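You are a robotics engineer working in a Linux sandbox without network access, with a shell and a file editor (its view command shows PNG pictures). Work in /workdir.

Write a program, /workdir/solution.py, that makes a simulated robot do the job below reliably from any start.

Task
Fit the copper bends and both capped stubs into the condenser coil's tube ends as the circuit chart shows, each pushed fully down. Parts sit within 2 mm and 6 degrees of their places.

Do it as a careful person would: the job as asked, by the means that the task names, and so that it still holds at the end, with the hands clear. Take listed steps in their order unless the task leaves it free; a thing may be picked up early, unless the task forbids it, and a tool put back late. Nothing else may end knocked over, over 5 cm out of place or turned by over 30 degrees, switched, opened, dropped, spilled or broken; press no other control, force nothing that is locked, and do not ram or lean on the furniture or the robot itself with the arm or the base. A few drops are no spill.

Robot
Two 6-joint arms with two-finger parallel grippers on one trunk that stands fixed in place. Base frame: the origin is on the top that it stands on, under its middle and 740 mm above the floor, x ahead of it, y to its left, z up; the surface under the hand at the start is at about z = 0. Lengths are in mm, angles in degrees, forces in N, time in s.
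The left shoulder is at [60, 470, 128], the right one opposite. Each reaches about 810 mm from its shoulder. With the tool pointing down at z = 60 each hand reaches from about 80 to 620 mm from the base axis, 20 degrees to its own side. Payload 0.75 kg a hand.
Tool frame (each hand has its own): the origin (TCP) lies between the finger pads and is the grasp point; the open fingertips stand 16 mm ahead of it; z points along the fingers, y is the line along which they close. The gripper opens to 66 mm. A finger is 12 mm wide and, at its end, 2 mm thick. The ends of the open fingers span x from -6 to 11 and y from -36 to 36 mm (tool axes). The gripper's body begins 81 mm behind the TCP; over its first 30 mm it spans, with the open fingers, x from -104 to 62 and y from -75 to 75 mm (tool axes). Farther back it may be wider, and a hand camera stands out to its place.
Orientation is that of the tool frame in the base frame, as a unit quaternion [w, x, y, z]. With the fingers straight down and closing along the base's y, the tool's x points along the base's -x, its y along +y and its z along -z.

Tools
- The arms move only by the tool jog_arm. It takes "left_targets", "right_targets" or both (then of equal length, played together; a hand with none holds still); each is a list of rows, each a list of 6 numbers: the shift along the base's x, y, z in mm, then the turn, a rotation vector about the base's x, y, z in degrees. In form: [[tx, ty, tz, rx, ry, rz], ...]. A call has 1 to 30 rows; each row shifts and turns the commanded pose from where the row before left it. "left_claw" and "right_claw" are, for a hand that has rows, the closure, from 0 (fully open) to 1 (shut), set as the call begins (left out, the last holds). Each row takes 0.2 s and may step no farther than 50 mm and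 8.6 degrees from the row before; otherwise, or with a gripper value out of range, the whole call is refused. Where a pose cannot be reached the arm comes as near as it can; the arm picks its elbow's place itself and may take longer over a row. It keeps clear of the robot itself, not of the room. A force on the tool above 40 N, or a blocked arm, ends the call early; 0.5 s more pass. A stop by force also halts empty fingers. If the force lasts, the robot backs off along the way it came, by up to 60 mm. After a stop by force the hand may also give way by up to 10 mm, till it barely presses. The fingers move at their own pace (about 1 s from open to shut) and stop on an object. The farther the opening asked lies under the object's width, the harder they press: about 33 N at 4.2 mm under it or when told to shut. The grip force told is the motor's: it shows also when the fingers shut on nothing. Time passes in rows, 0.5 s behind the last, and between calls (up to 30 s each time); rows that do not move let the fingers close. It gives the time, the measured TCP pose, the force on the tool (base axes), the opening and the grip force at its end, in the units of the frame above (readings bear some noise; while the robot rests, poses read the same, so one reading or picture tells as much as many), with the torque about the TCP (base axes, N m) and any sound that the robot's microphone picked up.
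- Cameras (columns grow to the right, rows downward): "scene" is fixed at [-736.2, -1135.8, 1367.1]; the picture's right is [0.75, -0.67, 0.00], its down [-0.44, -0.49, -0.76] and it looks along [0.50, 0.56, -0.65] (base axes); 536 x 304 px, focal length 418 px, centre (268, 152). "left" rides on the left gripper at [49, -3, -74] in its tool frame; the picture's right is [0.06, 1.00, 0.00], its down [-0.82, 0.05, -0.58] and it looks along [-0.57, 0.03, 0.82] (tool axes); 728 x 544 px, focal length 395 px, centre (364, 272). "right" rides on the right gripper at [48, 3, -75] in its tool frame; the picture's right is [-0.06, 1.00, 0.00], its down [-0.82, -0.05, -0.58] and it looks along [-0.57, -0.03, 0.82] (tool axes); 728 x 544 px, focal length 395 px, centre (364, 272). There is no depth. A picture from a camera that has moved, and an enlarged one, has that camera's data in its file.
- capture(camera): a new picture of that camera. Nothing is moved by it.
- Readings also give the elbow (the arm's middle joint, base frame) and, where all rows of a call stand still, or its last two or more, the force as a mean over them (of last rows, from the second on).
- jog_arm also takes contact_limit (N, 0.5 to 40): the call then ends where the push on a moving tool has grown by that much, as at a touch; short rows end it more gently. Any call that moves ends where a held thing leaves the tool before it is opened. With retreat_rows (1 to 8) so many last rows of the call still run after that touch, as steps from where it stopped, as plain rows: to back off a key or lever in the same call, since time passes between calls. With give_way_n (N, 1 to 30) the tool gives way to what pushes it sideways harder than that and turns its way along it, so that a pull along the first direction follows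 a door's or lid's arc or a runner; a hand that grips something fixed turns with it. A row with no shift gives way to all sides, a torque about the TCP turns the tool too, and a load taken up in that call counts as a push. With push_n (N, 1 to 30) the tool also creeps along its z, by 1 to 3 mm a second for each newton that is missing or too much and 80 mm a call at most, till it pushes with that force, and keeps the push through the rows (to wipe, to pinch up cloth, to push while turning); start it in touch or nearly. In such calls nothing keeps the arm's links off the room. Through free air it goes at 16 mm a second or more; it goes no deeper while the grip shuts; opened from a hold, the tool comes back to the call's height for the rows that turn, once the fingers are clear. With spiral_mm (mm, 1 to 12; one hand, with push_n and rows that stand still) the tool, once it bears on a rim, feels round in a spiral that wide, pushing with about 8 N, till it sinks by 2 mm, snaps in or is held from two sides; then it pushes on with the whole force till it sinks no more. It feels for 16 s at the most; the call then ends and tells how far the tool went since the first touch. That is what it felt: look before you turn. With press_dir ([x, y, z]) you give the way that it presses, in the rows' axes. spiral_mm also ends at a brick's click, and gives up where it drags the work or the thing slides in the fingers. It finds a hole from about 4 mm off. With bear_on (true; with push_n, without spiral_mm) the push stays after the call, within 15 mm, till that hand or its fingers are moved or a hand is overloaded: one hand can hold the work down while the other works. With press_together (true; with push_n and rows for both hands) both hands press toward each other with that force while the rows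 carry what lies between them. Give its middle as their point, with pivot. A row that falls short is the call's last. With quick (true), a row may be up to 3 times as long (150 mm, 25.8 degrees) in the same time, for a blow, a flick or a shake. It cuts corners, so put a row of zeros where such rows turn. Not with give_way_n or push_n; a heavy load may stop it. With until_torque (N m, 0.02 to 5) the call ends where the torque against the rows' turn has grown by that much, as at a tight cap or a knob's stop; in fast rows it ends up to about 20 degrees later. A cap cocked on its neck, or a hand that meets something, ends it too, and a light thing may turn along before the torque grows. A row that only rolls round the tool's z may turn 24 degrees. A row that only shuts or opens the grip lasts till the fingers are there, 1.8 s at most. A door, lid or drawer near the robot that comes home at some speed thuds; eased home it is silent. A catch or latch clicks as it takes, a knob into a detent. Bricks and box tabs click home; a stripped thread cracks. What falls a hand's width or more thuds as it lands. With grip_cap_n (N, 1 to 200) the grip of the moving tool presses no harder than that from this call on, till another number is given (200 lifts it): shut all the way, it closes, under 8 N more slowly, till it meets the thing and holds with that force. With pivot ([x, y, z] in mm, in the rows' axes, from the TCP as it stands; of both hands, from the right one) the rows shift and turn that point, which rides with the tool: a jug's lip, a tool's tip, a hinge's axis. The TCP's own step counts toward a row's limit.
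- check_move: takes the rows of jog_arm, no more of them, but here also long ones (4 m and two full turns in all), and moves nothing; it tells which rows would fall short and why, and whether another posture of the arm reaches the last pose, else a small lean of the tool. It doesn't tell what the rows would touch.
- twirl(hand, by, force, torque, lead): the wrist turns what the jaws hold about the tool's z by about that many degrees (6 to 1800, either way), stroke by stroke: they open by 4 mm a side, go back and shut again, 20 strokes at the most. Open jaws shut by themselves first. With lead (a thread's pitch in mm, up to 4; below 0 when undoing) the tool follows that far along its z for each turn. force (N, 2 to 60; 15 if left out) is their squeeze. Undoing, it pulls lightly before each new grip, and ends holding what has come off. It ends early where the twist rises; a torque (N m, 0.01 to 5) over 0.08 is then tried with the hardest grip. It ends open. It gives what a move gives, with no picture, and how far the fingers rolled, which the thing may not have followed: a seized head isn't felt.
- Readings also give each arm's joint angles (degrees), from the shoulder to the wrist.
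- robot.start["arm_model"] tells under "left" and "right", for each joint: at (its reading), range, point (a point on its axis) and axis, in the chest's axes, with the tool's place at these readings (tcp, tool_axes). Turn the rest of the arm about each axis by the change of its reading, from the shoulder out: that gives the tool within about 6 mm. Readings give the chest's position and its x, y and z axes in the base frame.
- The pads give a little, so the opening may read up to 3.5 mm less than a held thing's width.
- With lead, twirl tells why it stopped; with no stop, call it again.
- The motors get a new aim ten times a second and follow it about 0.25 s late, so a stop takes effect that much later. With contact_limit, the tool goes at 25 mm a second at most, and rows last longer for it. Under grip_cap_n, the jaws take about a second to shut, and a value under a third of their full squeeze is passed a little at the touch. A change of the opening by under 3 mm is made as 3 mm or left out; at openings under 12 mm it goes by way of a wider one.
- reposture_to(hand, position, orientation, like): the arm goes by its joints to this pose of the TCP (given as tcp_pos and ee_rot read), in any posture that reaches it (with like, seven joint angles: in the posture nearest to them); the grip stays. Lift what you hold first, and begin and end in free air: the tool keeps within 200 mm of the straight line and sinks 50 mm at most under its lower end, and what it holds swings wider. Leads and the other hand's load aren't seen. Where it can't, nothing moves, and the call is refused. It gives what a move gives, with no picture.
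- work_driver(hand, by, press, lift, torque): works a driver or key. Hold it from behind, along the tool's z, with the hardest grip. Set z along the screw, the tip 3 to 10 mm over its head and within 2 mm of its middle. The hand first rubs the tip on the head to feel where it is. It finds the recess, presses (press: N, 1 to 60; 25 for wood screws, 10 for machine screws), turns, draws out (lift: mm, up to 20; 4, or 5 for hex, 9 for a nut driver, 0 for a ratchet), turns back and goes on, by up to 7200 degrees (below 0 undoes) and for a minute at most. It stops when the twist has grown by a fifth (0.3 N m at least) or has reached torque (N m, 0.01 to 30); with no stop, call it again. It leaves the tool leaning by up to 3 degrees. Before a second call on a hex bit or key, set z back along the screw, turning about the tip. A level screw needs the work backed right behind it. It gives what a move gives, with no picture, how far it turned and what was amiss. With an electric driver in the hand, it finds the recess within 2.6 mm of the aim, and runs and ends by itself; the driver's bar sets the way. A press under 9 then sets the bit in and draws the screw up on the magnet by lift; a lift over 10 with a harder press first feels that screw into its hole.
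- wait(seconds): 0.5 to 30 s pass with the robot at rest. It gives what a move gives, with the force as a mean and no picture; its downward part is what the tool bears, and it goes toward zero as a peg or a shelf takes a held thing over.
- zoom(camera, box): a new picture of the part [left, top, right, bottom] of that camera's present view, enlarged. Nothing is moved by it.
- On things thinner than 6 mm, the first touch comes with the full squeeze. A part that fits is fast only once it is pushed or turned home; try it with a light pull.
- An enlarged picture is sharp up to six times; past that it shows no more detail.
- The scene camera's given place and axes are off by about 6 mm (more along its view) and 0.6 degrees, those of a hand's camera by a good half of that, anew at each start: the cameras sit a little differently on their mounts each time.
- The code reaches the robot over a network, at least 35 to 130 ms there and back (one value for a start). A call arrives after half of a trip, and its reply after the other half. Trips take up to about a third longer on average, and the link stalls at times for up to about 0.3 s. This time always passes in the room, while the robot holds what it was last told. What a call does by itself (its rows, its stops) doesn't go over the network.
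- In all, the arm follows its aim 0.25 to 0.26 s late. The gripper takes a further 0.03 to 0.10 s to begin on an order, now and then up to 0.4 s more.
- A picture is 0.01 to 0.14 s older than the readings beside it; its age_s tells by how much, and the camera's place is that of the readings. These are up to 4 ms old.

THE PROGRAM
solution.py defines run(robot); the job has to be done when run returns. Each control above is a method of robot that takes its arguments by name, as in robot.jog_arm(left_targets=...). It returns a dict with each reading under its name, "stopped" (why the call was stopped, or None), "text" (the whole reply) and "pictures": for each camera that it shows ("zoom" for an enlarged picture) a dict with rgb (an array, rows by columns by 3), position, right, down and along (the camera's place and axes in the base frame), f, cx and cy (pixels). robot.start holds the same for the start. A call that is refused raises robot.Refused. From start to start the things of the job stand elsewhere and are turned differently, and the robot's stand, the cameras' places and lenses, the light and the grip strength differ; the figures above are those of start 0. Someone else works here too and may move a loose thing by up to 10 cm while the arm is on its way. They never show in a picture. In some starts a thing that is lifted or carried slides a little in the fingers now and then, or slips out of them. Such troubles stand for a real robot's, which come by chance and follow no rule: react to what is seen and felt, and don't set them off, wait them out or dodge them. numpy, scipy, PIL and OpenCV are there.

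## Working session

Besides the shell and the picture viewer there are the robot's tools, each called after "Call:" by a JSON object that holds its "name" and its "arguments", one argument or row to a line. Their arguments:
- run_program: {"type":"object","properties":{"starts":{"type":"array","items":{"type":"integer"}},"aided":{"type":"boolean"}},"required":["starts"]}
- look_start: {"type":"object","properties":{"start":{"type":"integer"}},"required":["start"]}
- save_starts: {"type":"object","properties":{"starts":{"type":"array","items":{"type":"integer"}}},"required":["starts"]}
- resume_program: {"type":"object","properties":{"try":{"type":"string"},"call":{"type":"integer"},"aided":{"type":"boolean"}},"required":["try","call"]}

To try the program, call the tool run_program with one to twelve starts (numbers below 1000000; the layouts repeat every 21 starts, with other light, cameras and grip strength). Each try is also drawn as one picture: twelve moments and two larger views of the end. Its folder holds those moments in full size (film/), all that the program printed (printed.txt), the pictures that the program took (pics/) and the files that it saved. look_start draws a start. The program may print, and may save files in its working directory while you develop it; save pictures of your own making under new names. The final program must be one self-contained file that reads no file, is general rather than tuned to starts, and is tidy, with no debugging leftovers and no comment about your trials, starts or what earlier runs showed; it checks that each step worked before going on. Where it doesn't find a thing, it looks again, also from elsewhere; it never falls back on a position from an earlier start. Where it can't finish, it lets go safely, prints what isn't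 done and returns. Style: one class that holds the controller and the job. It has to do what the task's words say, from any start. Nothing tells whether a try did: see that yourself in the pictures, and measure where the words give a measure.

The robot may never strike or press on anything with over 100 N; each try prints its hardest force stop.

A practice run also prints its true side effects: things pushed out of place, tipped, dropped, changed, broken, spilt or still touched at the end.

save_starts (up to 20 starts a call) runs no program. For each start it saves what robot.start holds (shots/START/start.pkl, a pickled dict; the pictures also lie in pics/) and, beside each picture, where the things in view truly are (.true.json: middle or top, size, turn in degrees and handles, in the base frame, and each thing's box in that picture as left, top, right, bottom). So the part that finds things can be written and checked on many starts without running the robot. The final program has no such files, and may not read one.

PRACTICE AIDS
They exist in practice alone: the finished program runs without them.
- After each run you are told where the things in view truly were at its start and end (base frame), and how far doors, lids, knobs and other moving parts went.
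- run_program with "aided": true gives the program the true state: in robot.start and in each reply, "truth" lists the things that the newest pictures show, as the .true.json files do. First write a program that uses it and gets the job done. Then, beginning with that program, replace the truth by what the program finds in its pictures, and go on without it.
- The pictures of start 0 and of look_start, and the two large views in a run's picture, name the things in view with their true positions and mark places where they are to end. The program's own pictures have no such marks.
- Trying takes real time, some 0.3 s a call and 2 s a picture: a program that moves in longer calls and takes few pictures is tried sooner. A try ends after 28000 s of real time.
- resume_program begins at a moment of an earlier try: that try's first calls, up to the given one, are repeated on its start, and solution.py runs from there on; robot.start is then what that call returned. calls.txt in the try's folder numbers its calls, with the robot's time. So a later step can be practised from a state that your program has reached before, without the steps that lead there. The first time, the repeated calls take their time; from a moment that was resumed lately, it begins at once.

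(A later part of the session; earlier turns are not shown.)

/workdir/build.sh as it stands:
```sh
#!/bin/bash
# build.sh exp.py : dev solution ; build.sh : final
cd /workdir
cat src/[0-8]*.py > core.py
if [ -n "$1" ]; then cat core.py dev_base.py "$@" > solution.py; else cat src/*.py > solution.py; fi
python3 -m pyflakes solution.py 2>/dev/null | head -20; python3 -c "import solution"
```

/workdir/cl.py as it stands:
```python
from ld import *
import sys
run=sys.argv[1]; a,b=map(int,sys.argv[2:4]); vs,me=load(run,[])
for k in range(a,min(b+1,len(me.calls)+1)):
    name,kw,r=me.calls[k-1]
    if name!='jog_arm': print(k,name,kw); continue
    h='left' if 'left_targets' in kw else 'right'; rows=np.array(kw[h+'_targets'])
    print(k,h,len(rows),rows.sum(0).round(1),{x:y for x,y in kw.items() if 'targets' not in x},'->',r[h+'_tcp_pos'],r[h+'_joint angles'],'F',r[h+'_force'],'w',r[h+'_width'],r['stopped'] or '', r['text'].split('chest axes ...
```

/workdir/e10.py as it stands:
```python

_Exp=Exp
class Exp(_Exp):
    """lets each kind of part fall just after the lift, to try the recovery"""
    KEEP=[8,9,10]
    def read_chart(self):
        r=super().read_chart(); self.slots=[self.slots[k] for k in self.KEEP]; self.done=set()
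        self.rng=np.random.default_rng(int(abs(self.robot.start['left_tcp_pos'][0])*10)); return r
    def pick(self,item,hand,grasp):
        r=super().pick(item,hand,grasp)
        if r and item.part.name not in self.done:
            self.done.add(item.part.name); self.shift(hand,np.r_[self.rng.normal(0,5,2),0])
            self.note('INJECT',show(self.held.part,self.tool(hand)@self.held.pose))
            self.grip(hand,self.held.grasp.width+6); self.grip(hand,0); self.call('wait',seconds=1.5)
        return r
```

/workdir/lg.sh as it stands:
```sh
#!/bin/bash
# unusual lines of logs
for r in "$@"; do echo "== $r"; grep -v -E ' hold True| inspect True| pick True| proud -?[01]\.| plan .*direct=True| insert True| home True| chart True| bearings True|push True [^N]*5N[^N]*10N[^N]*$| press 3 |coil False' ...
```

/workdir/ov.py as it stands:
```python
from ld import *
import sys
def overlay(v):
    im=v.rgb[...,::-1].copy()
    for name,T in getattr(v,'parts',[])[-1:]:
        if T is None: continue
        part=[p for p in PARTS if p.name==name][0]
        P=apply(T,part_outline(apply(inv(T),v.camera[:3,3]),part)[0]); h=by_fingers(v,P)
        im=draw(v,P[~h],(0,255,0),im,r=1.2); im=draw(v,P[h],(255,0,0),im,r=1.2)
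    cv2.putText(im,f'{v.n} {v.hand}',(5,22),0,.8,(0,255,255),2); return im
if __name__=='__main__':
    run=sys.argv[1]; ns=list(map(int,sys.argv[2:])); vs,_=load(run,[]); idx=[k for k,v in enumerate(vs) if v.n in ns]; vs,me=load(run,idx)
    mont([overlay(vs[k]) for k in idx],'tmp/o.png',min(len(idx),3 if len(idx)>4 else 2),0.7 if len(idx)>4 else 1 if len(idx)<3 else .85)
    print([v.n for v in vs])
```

View /workdir/tmp/o.png

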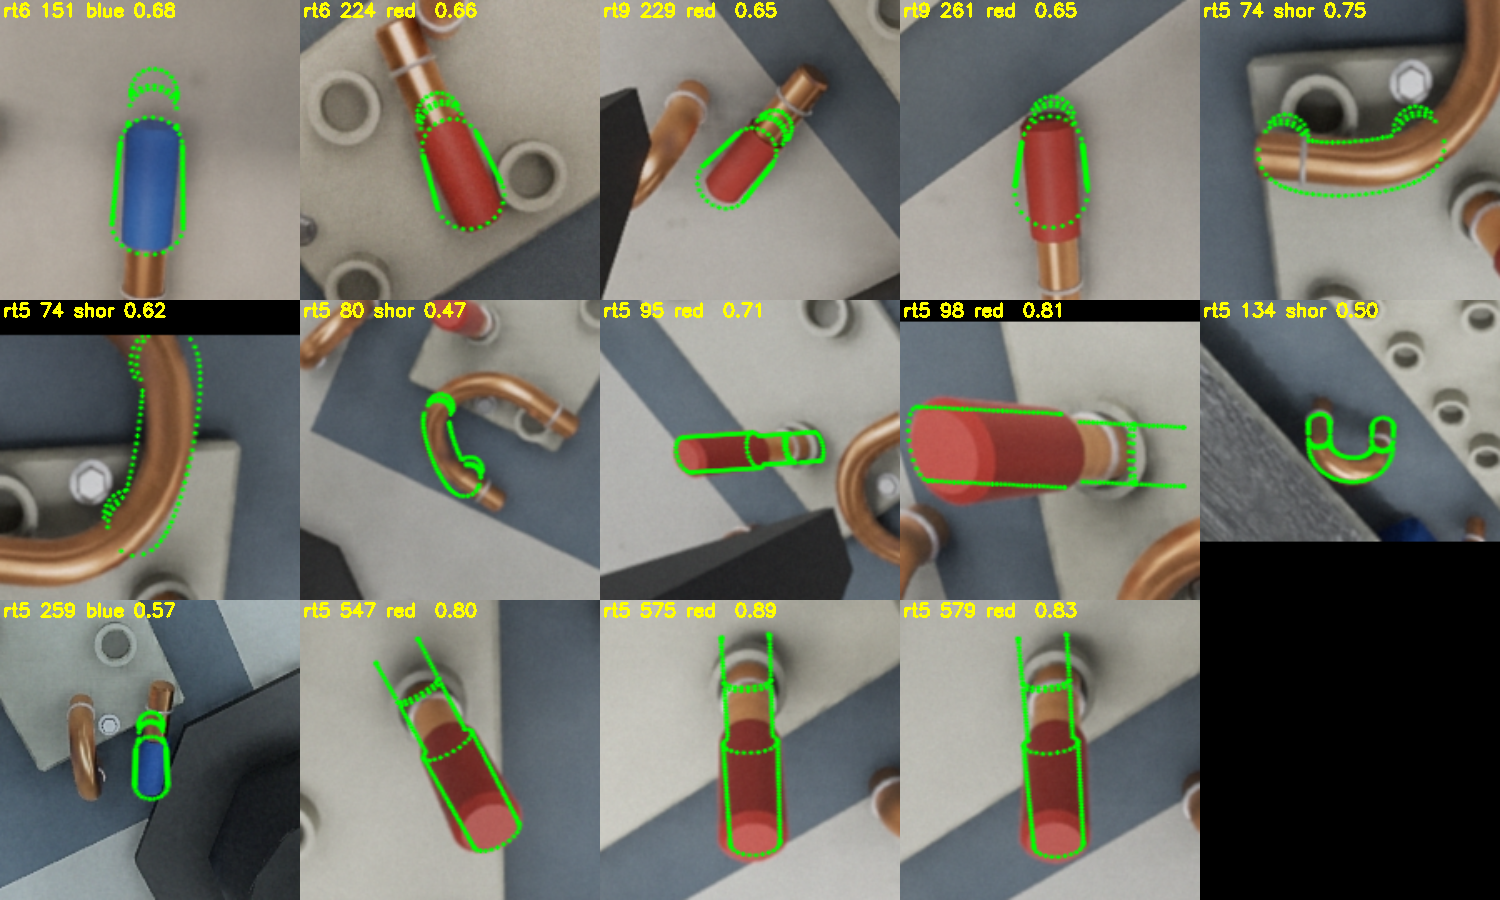

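```bash
cd /workdir && STUB=1 python3 t34.py 016_start2 016_start5 016_start6 017_start2 017_start5 017_start6 017_start9 015_start42 015_start50 015_start31 015_start33 015_start37 015_start41
```

```text
016_start2 347 None [140. 148.  27.] 89 False
016_start6 475 ('blue [212, 258, 4]t79', 109, np.float64(0.8)) [210. 259.   8.] 90 True
016_start6 483 ('blue [212, 258, 4]t80', 110, np.float64(0.83)) [210. 259.   8.] 90 True
016_start6 487 ('blue [212, 258, 5]t77', 108, np.float64(0.81)) [210. 259.   8.] 90 True
good 67
```

View /workdir/tmp/o.png

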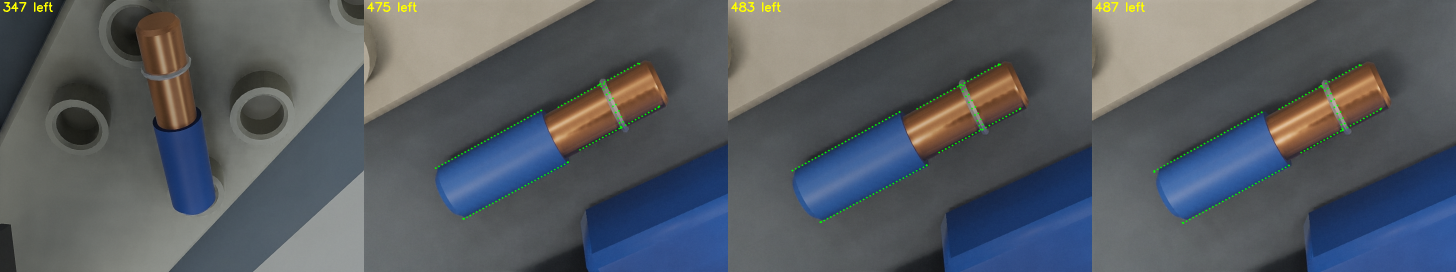

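```bash
cd /workdir && (python3 t34.py 016_start2 016_start5 016_start6 017_start2 017_start5 017_start6 017_start9 > tmp/a.txt & python3 t34.py 015_start42 015_start50 015_start31 015_start33 015_start37 015_start41 > tmp/b.txt; wait); cat tmp/a.txt tmp/b.txt; (timeout 450 python3 tplan.py 0 1 2 3 4 5 6 7 8 9 10 > tmp/a.txt & timeout 450 python3 tplan.py 11 12 13 14 15 16 17 18 19 20 > tmp/b.txt; wait); cat tmp/a.txt tmp/b.txt | grep -E "NONE|^[0-9]| [0-9]{2,}s" | tr '\n' ';'; ./build.sh e5.py
```

```text
016_start2 154 ('short[213, 280, 22]t3', 117, np.float64(0.71)) [216. 280.  22.] 0 True
016_start2 347 None [140. 148.  27.] 89 False
016_start6 159 ('short[176, 54, 7]t92', 137, np.float64(0.79)) [209.  57.  22.] 0 True
016_start6 475 ('blue [212, 258, 4]t79', 109, np.float64(0.8)) [210. 259.   8.] 90 True
016_start6 483 ('blue [212, 258, 4]t80', 110, np.float64(0.83)) [210. 259.   8.] 90 True
016_start6 487 ('blue [212, 258, 5]t77', 108, np.float64(0.81)) [210. 259.   8.] 90 True
good 104
015_start50 267 ('short[159, 1, 9]t90', 198, np.float64(0.97)) [157.  -2.  10.] 86 True
015_start31 383 ('short[228, -301, 23]t8', 116, np.float64(0.81)) [ 225. -301.   22.] 0 True
good 91
0 0.0 16 s;1 0.0 24 s;2 0.0 12 s;3 0.0 33 s;4 50.0 21 s;5 50.0 15 s;6 50.0 33 s;7 -50.0 14 s;8 0.0 27 s;9 0.0 11 s;10 50.0 4 s;11 0.0 8 s;12 50.0 12 s;13 0.0 9 s;14 0.0 11 s;15 50.0 10 s;16 -50.0 12 s;17 50.0 24 s;18 50.0 20 s;19 50.0 10 s;20 0.0 28 s;
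```

Call:
{"name": "run_program", "arguments": {
  "starts": [32,34,35,36,38,40],
  "aided": true
}}

```text
start 32: the program ran to its end; ended at 856 s after 505 calls; force stops 0; side effects: none; picture: runs/018_start32/film.png
truly, at the start (base frame, mm): short copper bend middle [84.0, 112.0, 27.0], turned -8.0 degrees; short copper bend middle [229.0, -87.0, 22.0], turned 105.0 degrees; short copper bend middle [219.0, -293.0, 22.0], turned 101.0 degrees; short copper bend middle [182.0, 180.0, 32.0], turned 77.0 degrees; short copper bend middle [169.0, 265.0, 32.0], turned 48.0 degrees; short copper bend middle [-47.0, -100.0, 22.0], turned 64.0 degrees; short copper bend middle [190.0, 33.0, 27.0], turned -68.0 degrees; short copper bend middle [21.0, -262.0, 22.0], turned -159.0 degrees; tall copper crossover middle [164.0, -258.0, 43.0], turned -90.0 degrees; blue outlet stub middle [116.0, 260.0, 42.0], turned -90.0 degrees; red inlet stub middle [116.0, -260.0, 42.0], turned -90.0 degrees; leaflet middle [481.0, 455.0, 133.0], turned -74.0 degrees; circuit chart middle [484.0, -493.0, 133.0], turned -105.0 degrees
truly, at the end (base frame, mm): short copper bend middle [263.0, 86.0, 147.0], turned -90.0 degrees; short copper bend middle [280.0, -19.0, 147.0], turned -30.0 degrees; short copper bend middle [280.0, -152.0, 147.0], turned 30.0 degrees; short copper bend middle [296.0, 105.0, 147.0], turned -90.0 degrees; short copper bend middle [280.0, 153.0, 147.0], turned -150.0 degrees; short copper bend middle [296.0, -86.0, 147.0], turned 90.0 degrees; short copper bend middle [280.0, 38.0, 147.0], turned -150.0 degrees; short copper bend middle [263.0, -105.0, 147.0], turned 90.0 degrees; tall copper crossover middle [280.0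, -19.0, 158.0], turned -120.0 degrees; blue outlet stub middle [263.0, 181.0, 157.0], turned 149.0 degrees; red inlet stub middle [296.0, -181.0, 157.0], turned 29.0 degrees; circuit chart middle [484.0, -493.0, 133.0], turned -105.0 degrees; leaflet middle [481.0, 455.0, 133.0], turned -74.0 degrees

start 34: the program ran to its end; ended at 861 s after 509 calls; force stops 0; side effects: none; picture: runs/018_start34/film.png
truly, at the start (base frame, mm): short copper bend middle [209.0, -67.0, 22.0], turned -92.0 degrees; short copper bend middle [194.0, -136.0, 27.0], turned 43.0 degrees; short copper bend middle [271.0, 367.0, 22.0], turned -135.0 degrees; short copper bend middle [36.0, 272.0, 22.0], turned 92.0 degrees; short copper bend middle [197.0, 204.0, 27.0], turned -161.0 degrees; short copper bend middle [-43.0, -82.0, 22.0], turned -117.0 degrees; short copper bend middle [182.0, 15.0, 22.0], turned -3.0 degrees; short copper bend middle [207.0, 68.0, 22.0], turned -153.0 degrees; tall copper crossover middle [164.0, -258.0, 43.0], turned -90.0 degrees; blue outlet stub middle [116.0, 260.0, 42.0], turned -90.0 degrees; red inlet stub middle [116.0, -260.0, 42.0], turned -90.0 degrees; leaflet middle [478.0, 455.0, 133.0], turned -74.0 degrees; circuit chart middle [468.0, -480.0, 133.0], turned -111.0 degrees
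truly, at the end (base frame, mm): short copper bend middle [297.0, -86.0, 147.0], turned 90.0 degrees; short copper bend middle [280.0, -153.0, 147.0], turned 30.0 degrees; short copper bend middle [280.0, 153.0, 147.0], turned -150.0 degrees; short copper bend middle [296.0, 105.0, 147.0], turned -90.0 degrees; short copper bend middle [263.0, 86.0, 147.0], turned -90.0 degrees; short copper bend middle [264.0, -105.0, 147.0], turned -90.0 degrees; short copper bend middle [280.0, -19.0, 147.0], turned -30.0 degrees; short copper bend middle [280.0, 38.0, 147.0], turned -150.0 degrees; tall copper crossover middle [280.0, -19.0, 158.0], turned -120.0 degrees; blue outlet stub middle [263.0, 181.0, 157.0], turned -75.0 degrees; red inlet stub middle [296.0, -181.0, 157.0], turned 30.0 degrees; circuit chart middle [468.0, -480.0, 133.0], turned -111.0 degrees; leaflet middle [478.0, 455.0, 133.0], turned -74.0 degrees

start 35: the program ran to its end; ended at 835 s after 485 calls; force stops 0; side effects: none; picture: runs/018_start35/film.png
truly, at the start (base frame, mm): short copper bend middle [229.0, -105.0, 22.0], turned -74.0 degrees; short copper bend middle [174.0, 243.0, 32.0], turned 136.0 degrees; short copper bend middle [127.0, 11.0, 25.0], turned -39.0 degrees; short copper bend middle [-30.0, 110.0, 22.0], turned 156.0 degrees; short copper bend middle [234.0, -319.0, 22.0], turned 110.0 degrees; short copper bend middle [31.0, 244.0, 22.0], turned -137.0 degrees; short copper bend middle [-3.0, -228.0, 22.0], turned -169.0 degrees; tall copper crossover middle [164.0, -258.0, 43.0], turned -90.0 degrees; blue outlet stub middle [116.0, 260.0, 42.0], turned -90.0 degrees; leaflet middle [478.0, 455.0, 133.0], turned -74.0 degrees; circuit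 chart middle [477.0, -478.0, 133.0], turned -107.0 degrees
truly, at the end (base frame, mm): short copper bend middle [280.0, -19.0, 147.0], turned 150.0 degrees; short copper bend middle [296.0, 105.0, 147.0], turned -90.0 degrees; short copper bend middle [280.0, 38.0, 147.0], turned 30.0 degrees; short copper bend middle [263.0, 86.0, 147.0], turned 90.0 degrees; short copper bend middle [280.0, -152.0, 147.0], turned -150.0 degrees; short copper bend middle [264.0, -105.0, 147.0], turned 90.0 degrees; short copper bend middle [280.0, 153.0, 147.0], turned 30.0 degrees; short copper bend middle [296.0, -86.0, 147.0], turned 90.0 degrees; tall copper crossover middle [280.0, -19.0, 158.0], turned -120.0 degrees; blue outlet stub middle [263.0, 181.0, 157.0], turned 148.0 degrees; red inlet stub middle [296.0, -181.0, 157.0], turned 29.0 degrees; circuit chart middle [477.0, -478.0, 133.0], turned -107.0 degrees; leaflet middle [478.0, 455.0, 133.0], turned -74.0 degrees

start 36: the program ran to its end; ended at 828 s after 504 calls; force stops 0; side effects: none; picture: runs/018_start36/film.png
truly, at the start (base frame, mm): short copper bend middle [35.0, -161.0, 22.0], turned 67.0 degrees; short copper bend middle [187.0, 427.0, 22.0], turned -97.0 degrees; short copper bend middle [132.0, 143.0, 32.0], turned 87.0 degrees; short copper bend middle [219.0, -7.0, 22.0], turned -44.0 degrees; short copper bend middle [211.0, 56.0, 22.0], turned 142.0 degrees; short copper bend middle [116.0, -104.0, 32.0], turned -90.0 degrees; short copper bend middle [28.0, 191.0, 22.0], turned 116.0 degrees; short copper bend middle [220.0, -125.0, 22.0], turned -143.0 degrees; tall copper crossover middle [164.0, -208.0, 43.0], turned -90.0 degrees; blue outlet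 stub middle [116.0, 310.0, 42.0], turned -90.0 degrees; red inlet stub middle [116.0, -210.0, 42.0], turned -90.0 degrees; circuit chart middle [473.0, -437.0, 133.0], turned -110.0 degrees
truly, at the end (base frame, mm): short copper bend middle [280.0, -102.0, 147.0], turned 30.0 degrees; short copper bend middle [280.0, 203.0, 147.0], turned 30.0 degrees; short copper bend middle [263.0, 136.0, 147.0], turned -90.0 degrees; short copper bend middle [280.0, 31.0, 147.0], turned -30.0 degrees; short copper bend middle [280.0, 88.0, 147.0], turned -150.0 degrees; short copper bend middle [297.0, -36.0, 147.0], turned -90.0 degrees; short copper bend middle [296.0, 155.0, 147.0], turned -90.0 degrees; short copper bend middle [264.0, -55.0, 147.0], turned -90.0 degrees; tall copper crossover middle [280.0, 31.0, 158.0], turned -120.0 degrees; blue outlet stub middle [263.0, 231.0, 157.0], turned 139.0 degrees; red inlet stub middle [296.0, -131.0, 157.0], turned 30.0 degrees; circuit chart middle [473.0, -437.0, 133.0], turned -110.0 degrees; leaflet middle [480.0, 516.0, 133.0], turned -73.0 degrees

start 38: the program ran to its end; ended at 893 s after 528 calls; force stops 0; side effects: none; picture: runs/018_start38/film.png
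truly, at the start (base frame, mm): short copper bend middle [216.0, 222.0, 22.0], turned -27.0 degrees; short copper bend middle [212.0, 122.0, 22.0], turned -99.0 degrees; short copper bend middle [62.0, 180.0, 22.0], turned 115.0 degrees; short copper bend middle [22.0, 330.0, 22.0], turned 70.0 degrees; short copper bend middle [163.0, 99.0, 32.0], turned -70.0 degrees; short copper bend middle [211.0, 302.0, 6.0], turned 88.0 degrees; short copper bend middle [176.0, -291.0, 22.0], turned -117.0 degrees; tall copper crossover middle [164.0, -208.0, 43.0], turned -90.0 degrees; blue outlet stub middle [116.0, 310.0, 42.0], turned -90.0 degrees; red inlet stub middle [116.0, -210.0, 42.0], turned -90.0 degrees; circuit chart middle [478.0, -405.0, 133.0], turned -106.0 degrees
truly, at the end (base frame, mm): short copper bend middle [263.0, 136.0, 147.0], turned 90.0 degrees; short copper bend middle [280.0, 31.0, 147.0], turned -30.0 degrees; short copper bend middle [280.0, 88.0, 147.0], turned -150.0 degrees; short copper bend middle [280.0, 202.0, 147.0], turned -150.0 degrees; short copper bend middle [264.0, -55.0, 147.0], turned -90.0 degrees; short copper bend middle [297.0, -35.0, 147.0], turned -90.0 degrees; short copper bend middle [297.0, 155.0, 147.0], turned -90.0 degrees; short copper bend middle [280.0, -103.0, 147.0], turned -150.0 degrees; tall copper crossover middle [280.0, 31.0, 158.0], turned -120.0 degrees; blue outlet stub middle [263.0, 231.0, 157.0], turned 152.0 degrees; red inlet stub middle [296.0, -131.0, 157.0], turned 31.0 degrees; circuit chart middle [478.0, -405.0, 133.0], turned -106.0 degrees; leaflet middle [472.0, 540.0, 133.0], turned -70.0 degrees

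start 40: the program ran to its end; ended at 879 s after 493 calls; force stops 0; side effects: none; picture: runs/018_start40/film.png
truly, at the start (base frame, mm): short copper bend middle [32.0, 234.0, 22.0], turned 92.0 degrees; short copper bend middle [182.0, 409.0, 22.0], turned 6.0 degrees; short copper bend middle [145.0, -7.0, 32.0], turned -46.0 degrees; short copper bend middle [210.0, 68.0, 22.0], turned 101.0 degrees; short copper bend middle [60.0, -230.0, 22.0], turned 43.0 degrees; short copper bend middle [136.0, 101.0, 32.0], turned 83.0 degrees; short copper bend middle [161.0, -333.0, 22.0], turned 155.0 degrees; short copper bend middle [190.0, -119.0, 27.0], turned -42.0 degrees; tall copper crossover middle [164.0, -208.0, 43.0], turned -90.0 degrees; red inlet stub middle [116.0, -210.0, 42.0], turned -90.0 degrees; leaflet middle [478.0, 505.0, 133.0], turned -74.0 degrees; circuit chart middle [478.0, -405.0, 133.0], turned -106.0 degrees
truly, at the end (base frame, mm): short copper bend middle [297.0, 155.0, 147.0], turned -90.0 degrees; short copper bend middle [280.0, 203.0, 147.0], turned -150.0 degrees; short copper bend middle [280.0, 88.0, 147.0], turned 30.0 degrees; short copper bend middle [296.0, -36.0, 147.0], turned -90.0 degrees; short copper bend middle [263.0, -55.0, 147.0], turned 90.0 degrees; short copper bend middle [263.0, 136.0, 147.0], turned -90.0 degrees; short copper bend middle [280.0, -102.0, 147.0], turned 30.0 degrees; short copper bend middle [280.0, 31.0, 147.0], turned -30.0 degrees; tall copper crossover middle [280.0, 31.0, 158.0], turned -120.0 degrees; blue outlet stub middle [263.0, 231.0, 157.0], turned 151.0 degrees; red inlet stub middle [297.0, -131.0, 157.0], turned 31.0 degrees; circuit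 chart middle [478.0, -405.0, 133.0], turned -106.0 degrees; leaflet middle [478.0, 505.0, 133.0], turned -74.0 degrees
```

```bash
cd /workdir && W=150 ./lg.sh 018_start32 018_start34 018_start35 018_start36 018_start38 018_start40 | grep -v -E "put_down|plan .*direct=False|END|survey missing 0"
```

```text
== 018_start32
290 520s  push True [-1.7, 0.1, 12.5] 5N[1.9, 2.3, 10.2]F10 6N[0.4, 1.2, 0.3]F7 10N[0.5, 1.4, 0.2]F16
295 524s  proud 2.14 v295 n3 [(61, 0.94)] best[(86, 0.92)] TRUE[296.0, -85.0, 147.0]y90t0
362 629s  LINEUP FAILED right [-1.8, -2.7, -1.1, -0.4, 0.2, -0.2]
== 018_start34
380 651s  LINEUP FAILED right [-0.6, -3.2, 0.6, -0.4, -0.1, 0.1]
381 652s  home False
== 018_start35
== 018_start36
45 104s  TRAVEL FAILED left [221.8, 423.7, 53.4] [-2.7, -39.5, 117.7, 52.2, -36.1, 116.9]
45 104s pick False short[190.9, 427.9, 22.0]y83t0 v43 n3 [(159, 0.98)] best[(159, 0.98)] w 62.9 False
51 118s  TRAVEL FAILED left [221.5, 423.7, 53.4] [-4.1, -43.4, 118.6, 51.3, -35.4, 117.4]
51 118s pick False short[190.6, 427.9, 22.1]y-97t0 v49 n3 [(155, 0.97)] best[(156, 0.99)] w 62.9 False
193 340s inspect False short[206.8, 52.2, 21.5]y140t0 v193 n8 [(70, 0.65)] best[(80, 0.6)] TRUE[211.0, 56.0, 22.0]y142t0
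197 344s inspect False short[206.8, 52.2, 21.5]y140t0 v197 n8 [(64, 0.6)] best[(76, 0.61)] TRUE[211.0, 56.0, 22.0]y142t0
200 351s  ADDED short[209.2, 58.7, 27.3]y-45t15 0.44 TRUE[211.0, 56.0, 22.0]y142t0
== 018_start38
== 018_start40
156 297s inspect False short[209.5, 66.0, 21.5]y100t0 v156 n7 [(75, 0.63)] best[(75, 0.63)] TRUE[210.0, 68.0, 22.0]y101t0
160 301s inspect False short[209.5, 66.0, 21.5]y100t0 v160 n7 [(70, 0.57)] best[(70, 0.59)] TRUE[210.0, 68.0, 22.0]y101t0
```

```bash
cd /workdir && python3 ov.py 018_start36 193 197 >/dev/null; cp tmp/o.png tmp/o1.png; python3 ov.py 018_start40 156 160 >/dev/null; python3 -c "
import cv2,numpy as np
a=cv2.imread('tmp/o1.png');b=cv2.imread('tmp/o.png');cv2.imwrite('tmp/o.png',np.vstack([a,b]))"; grep -A9 "^197 " runs/018_start36/log.txt | cut -c1-170; grep -A4 "^160 " runs/018_start40/log.txt | cut -c1-170; grep -B3 -A8 "^45 " runs/018_start36/log.txt | cut -c1-170;  python3 cl.py 018_start34 372 381 | cut -c1-200
```

```text
197 344s inspect False short[206.8, 52.2, 21.5]y140t0 v197 n8 [(64, 0.6)] best[(76, 0.61)] TRUE[211.0, 56.0, 22.0]y142t0
200 351s  ADDED short[209.2, 58.7, 27.3]y-45t15 0.44 TRUE[211.0, 56.0, 22.0]y142t0
200 351s survey missing 0 red s[110.6, -212.2, 42.0]y0t0 cross[159.1, -210.8, 43.0]y90t0 short[112.9, -104.3, 31.5]y90t0 short[31.3, -158.9, 21.5]y60t0 short[217.1, -125.
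204 356s inspect True short[210.9, 56.3, 22.4]y-39t6 v204 n3 [(118, 0.81)] best[(117, 0.85)] TRUE[211.0, 56.0, 22.0]y142t0
204 356s plan (13, 4) 2.4 left g2.0 w13 direct=True 1s
212 370s pick True short[209.7, 55.6, 22.2]y-38t2 v207 n1 [(124, 0.92)] best[(124, 0.92)] w 11.0 [1.0, 0.1, -0.1, -0.3, 0.4, -0.1]
215 375s  hold True [-0.4, 2.2, 0.2, -4.4, -2.5, -0.3] v215 n5 [(80, 0.96)] best[(80, 0.96)] short[279.7, 82.3, 190.0]y31t6 TRUE[280.0, 83.0, 190.0]y-148t6
222 385s  push True [-0.8, 1.6, 16.5] 5N[0.4, -0.2, 0.6]F15 10N[0.4, -0.2, 0.6]F10
223 385s  proud 0.57 v223 n3 [(41, 0.98)] best[(59, 0.95)] TRUE[280.0, 88.0, 147.0]y-150t0
226 389s insert True (13, 4)
160 301s inspect False short[209.5, 66.0, 21.5]y100t0 v160 n7 [(70, 0.57)] best[(70, 0.59)] TRUE[210.0, 68.0, 22.0]y101t0
164 306s inspect True short[143.0, -9.3, 31.4]y-45t0 v164 n3 [(135, 0.94)] best[(135, 0.95)] TRUE[145.0, -7.0, 32.0]y-46t0
164 306s plan (13, 4) 0.3 left g0.0 w13 direct=True 0s
174 323s pick True short[143.9, -9.0, 31.8]y-45t1 v167 n1 [(115, 1.0)] best[(115, 1.0)] w 11.6 [-0.8, -0.0, -0.5, 0.1, -0.0, -0.1]
177 328s  hold True [-0.7, -0.3, -0.6, 1.1, -2.3, -0.2] v177 n5 [(81, 1.0)] best[(81, 1.0)] short[280.7, 82.8, 196.4]y30t5 TRUE[282.0, 84.0, 195.0]y30t4
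39 89s survey missing 0 red s[110.6, -212.2, 42.0]y0t0 cross[159.1, -210.8, 43.0]y90t0 short[206.8, 52.2, 21.5]y140t0 short[112.9, -104.3, 31.5]y90t0 short[31.3, -158.9, 
43 96s inspect True short[190.9, 427.9, 22.0]y83t0 v43 n3 [(159, 0.98)] best[(159, 0.98)] TRUE[187.0, 427.0, 22.0]y-97t0
43 96s plan (10, 1) 8.9 left g2.5 w51 direct=False 2s
45 104s  TRAVEL FAILED left [221.8, 423.7, 53.4] [-2.7, -39.5, 117.7, 52.2, -36.1, 116.9]
45 104s pick False short[190.9, 427.9, 22.0]y83t0 v43 n3 [(159, 0.98)] best[(159, 0.98)] w 62.9 False
49 109s inspect True short[190.6, 427.9, 22.1]y-97t0 v49 n3 [(155, 0.97)] best[(156, 0.99)] TRUE[187.0, 427.0, 22.0]y-97t0
49 109s plan (10, 1) 9.0 left g2.5 w51 direct=False 2s
51 118s  TRAVEL FAILED left [221.5, 423.7, 53.4] [-4.1, -43.4, 118.6, 51.3, -35.4, 117.4]
51 118s pick False short[190.6, 427.9, 22.1]y-97t0 v49 n3 [(155, 0.97)] best[(156, 0.99)] w 62.9 False
55 123s inspect True short[190.6, 428.1, 21.9]y83t0 v55 n3 [(153, 0.97)] best[(153, 0.97)] TRUE[187.0, 427.0, 22.0]y-97t0
55 123s plan (10, 1) 10.2 left g2.5 w51 direct=False 2s
64 141s pick True short[191.7, 426.9, 21.8]y83t1 v58 n1 [(95, 0.98)] best[(95, 0.98)] w 49.4 [0.2, -0.0, 0.9, 0.1, 0.2, 0.0]
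65 141s  hold True [0.1, -0.3, -0.6, -0.6, -0.0, -0.4] v65 n5 [(67, 0.95)] best[(69, 0.99)] short[192.5, 426.1, 61.5]y82t1 TRUE[187.0, 426.0, 61.0]y-97t0
372 right 1 [0. 0. 0. 0. 0. 0.] {'right_claw': 0.6666666666666667} -> [270.8, -154.3, 160.6] [69.3, -3.5, 0.0, 112.0, -29.5, 60.8, -126.1] F [0.3, 1.8, 1.0] w 21.4  : [[1.0, 0.0, 0.0], [0.0, 1.0, 0.0]
373 right 6 [-18.4  -2.2  36.    0.1  -0.1  -0.1] {} -> [253.5, -158.1, 188.7] [72.1, -6.0, 0.0, 109.1, -28.4, 67.9, -127.0] F [1.9, 0.7, -4.4] w 21.4  : [[1.0, 0.0, 0.0], [0.0, 1.0, 0.0], [0.0, 0.0, 
374 zoom {'camera': 'right', 'box': [166, 7, 542, 288]}
375 right 16 [ 30.    9.4  27.3  18.8  23.6 -86.9] {} -> [282.3, -148.0, 222.3] [57.5, 7.6, 0.0, 81.6, -4.2, 93.1, -60.8] F [-5.1, -8.1, -4.3] w 21.4  : [[1.0, 0.0, 0.0], [0.0, 1.0, 0.0], [0.0, 0.0, 1
376 right 1 [0. 0. 0. 0. 0. 0.] {'right_claw': 1.0} -> [282.1, -147.2, 222.4] [57.4, 7.7, 0.0, 81.5, -3.9, 93.1, -60.9] F [-5.7, -8.1, -4.5] w 0.0  : [[1.0, 0.0, 0.0], [0.0, 1.0, 0.0], [0.0, 0.0, 1.0]
377 right 4 [ -0.   -2.5 -17.6   2.2   0.3   0.7] {} -> [283.7, -146.4, 199.6] [56.6, 7.5, 0.0, 86.0, -2.6, 87.8, -62.0] F [6.3, 10.4, 2.2] w 0.0  : [[1.0, 0.0, 0.0], [0.0, 1.0, 0.0], [0.0, 0.0, 1.0]]
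378 right 2 [-1.6 -3.3  5.2  0.7 -0.4  0.2] {} -> [282.0, -150.6, 204.2] [56.5, 6.1, 0.0, 87.0, -2.6, 87.4, -62.1] F [6.1, 10.3, 2.7] w 0.0  : [[1.0, 0.0, 0.0], [0.0, 1.0, 0.0], [0.0, 0.0, 1.0]]
379 right 2 [  0.2   1.2 -11.9  -0.8   0.7   0.1] {} -> [281.7, -151.2, 197.3] [56.3, 6.1, 0.0, 88.4, -2.3, 86.1, -62.3] F [3.5, 5.4, 4.6] w 0.0  : [[1.0, 0.0, 0.0], [0.0, 1.0, 0.0], [0.0, 0.0, 1.0]]
380 right 2 [-0.2 -0.5 -8.1 -0.6 -0.   0.3] {} -> [281.5, -152.9, 191.4] [56.4, 6.1, 0.0, 89.5, -2.7, 85.2, -62.5] F [2.0, 3.0, 4.6] w 0.0  : [[1.0, 0.0, 0.0], [0.0, 1.0, 0.0], [0.0, 0.0, 1.0]]
381 right 5 [-0.2 -0.3 40.1 -0.1  0.1 -0.3] {} -> [281.1, -153.6, 228.0] [56.4, 6.1, 0.0, 82.5, -2.7, 92.8, -62.7] F [-5.0, -7.5, -5.1] w 0.0  : [[1.0, 0.0, 0.0], [0.0, 1.0, 0.0], [0.0, 0.0, 1.0]]
```

View /workdir/tmp/o.png

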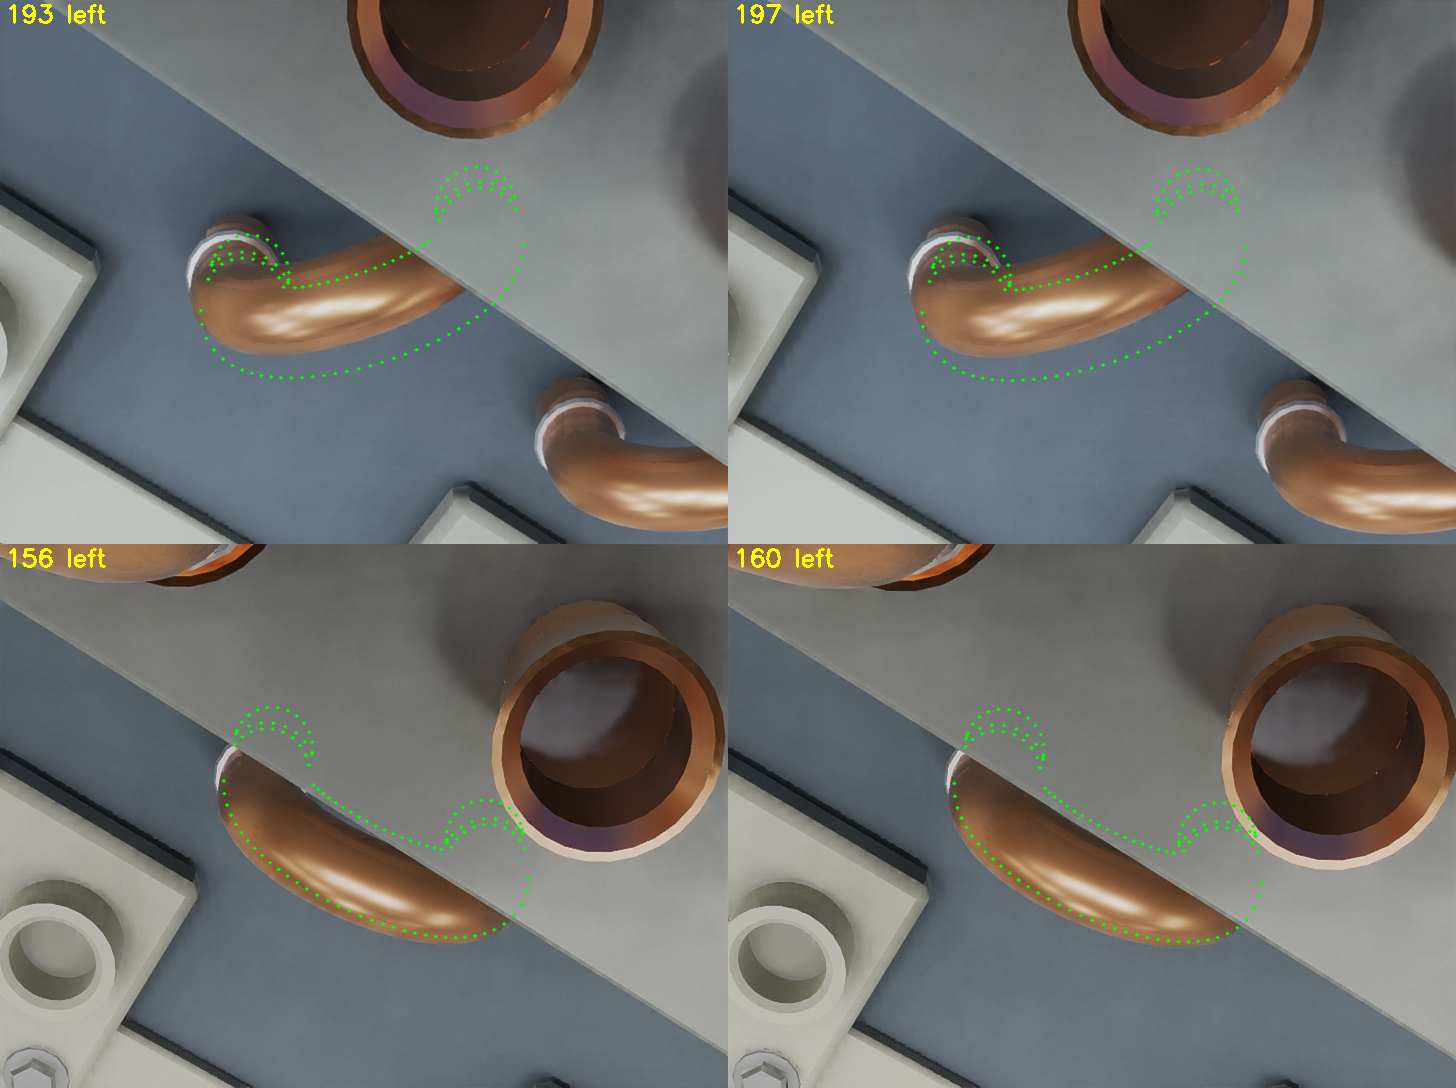

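```bash
cd /workdir; ls; wc -l src/*; cat build.sh
```

```text
an1.py
build.sh
cal1.py
cal2.py
cal3.py
cal4.py
cl.py
core.py
dev_base.py
e1.py
e10.py
e2.py
e3.py
e4.py
e5.py
e6.py
e7.py
e8.py
e9.py
fr.py
kin.py
ld.py
lg.sh
mont.py
ov.py
pics
runs
shots
solution.py
src
start0
sub.py
t1.py
t10.py
t11.py
t12.py
t13.py
t14.py
t15.py
t15h.py
t16.py
t17.py
t18.py
t2.py
t20.py
t21.py
t22.py
t23.py
t24.py
t25.py
t26.py
t27.py
t28.py
t29.py
t3.py
t30.py
t31.py
t32.py
t33.py
t34.py
t4.py
t4b.py
t5.py
t6.py
t7.py
t8.py
t9.py
tdbg.py
tdbg2.py
tmp
tplan.py
vis.py
xl.py
xlib.py
   43 src/00_head.py
  105 src/10_geometry.py
  210 src/20_vision.py
  125 src/25_parts.py
   36 src/27_chart.py
  155 src/30_room.py
  361 src/40_core.py
   31 src/45_bearings.py
  178 src/50_find.py
   94 src/60_plan.py
  160 src/70_handle.py
   69 src/80_job.py
    4 src/90_run.py
 1571 total
#!/bin/bash
# build.sh exp.py : dev solution ; build.sh : final
cd /workdir
cat src/[0-8]*.py > core.py
if [ -n "$1" ]; then cat core.py dev_base.py "$@" > solution.py; else cat src/*.py > solution.py; fi
python3 -m pyflakes solution.py 2>/dev/null | head -20; python3 -c "import solution"
```

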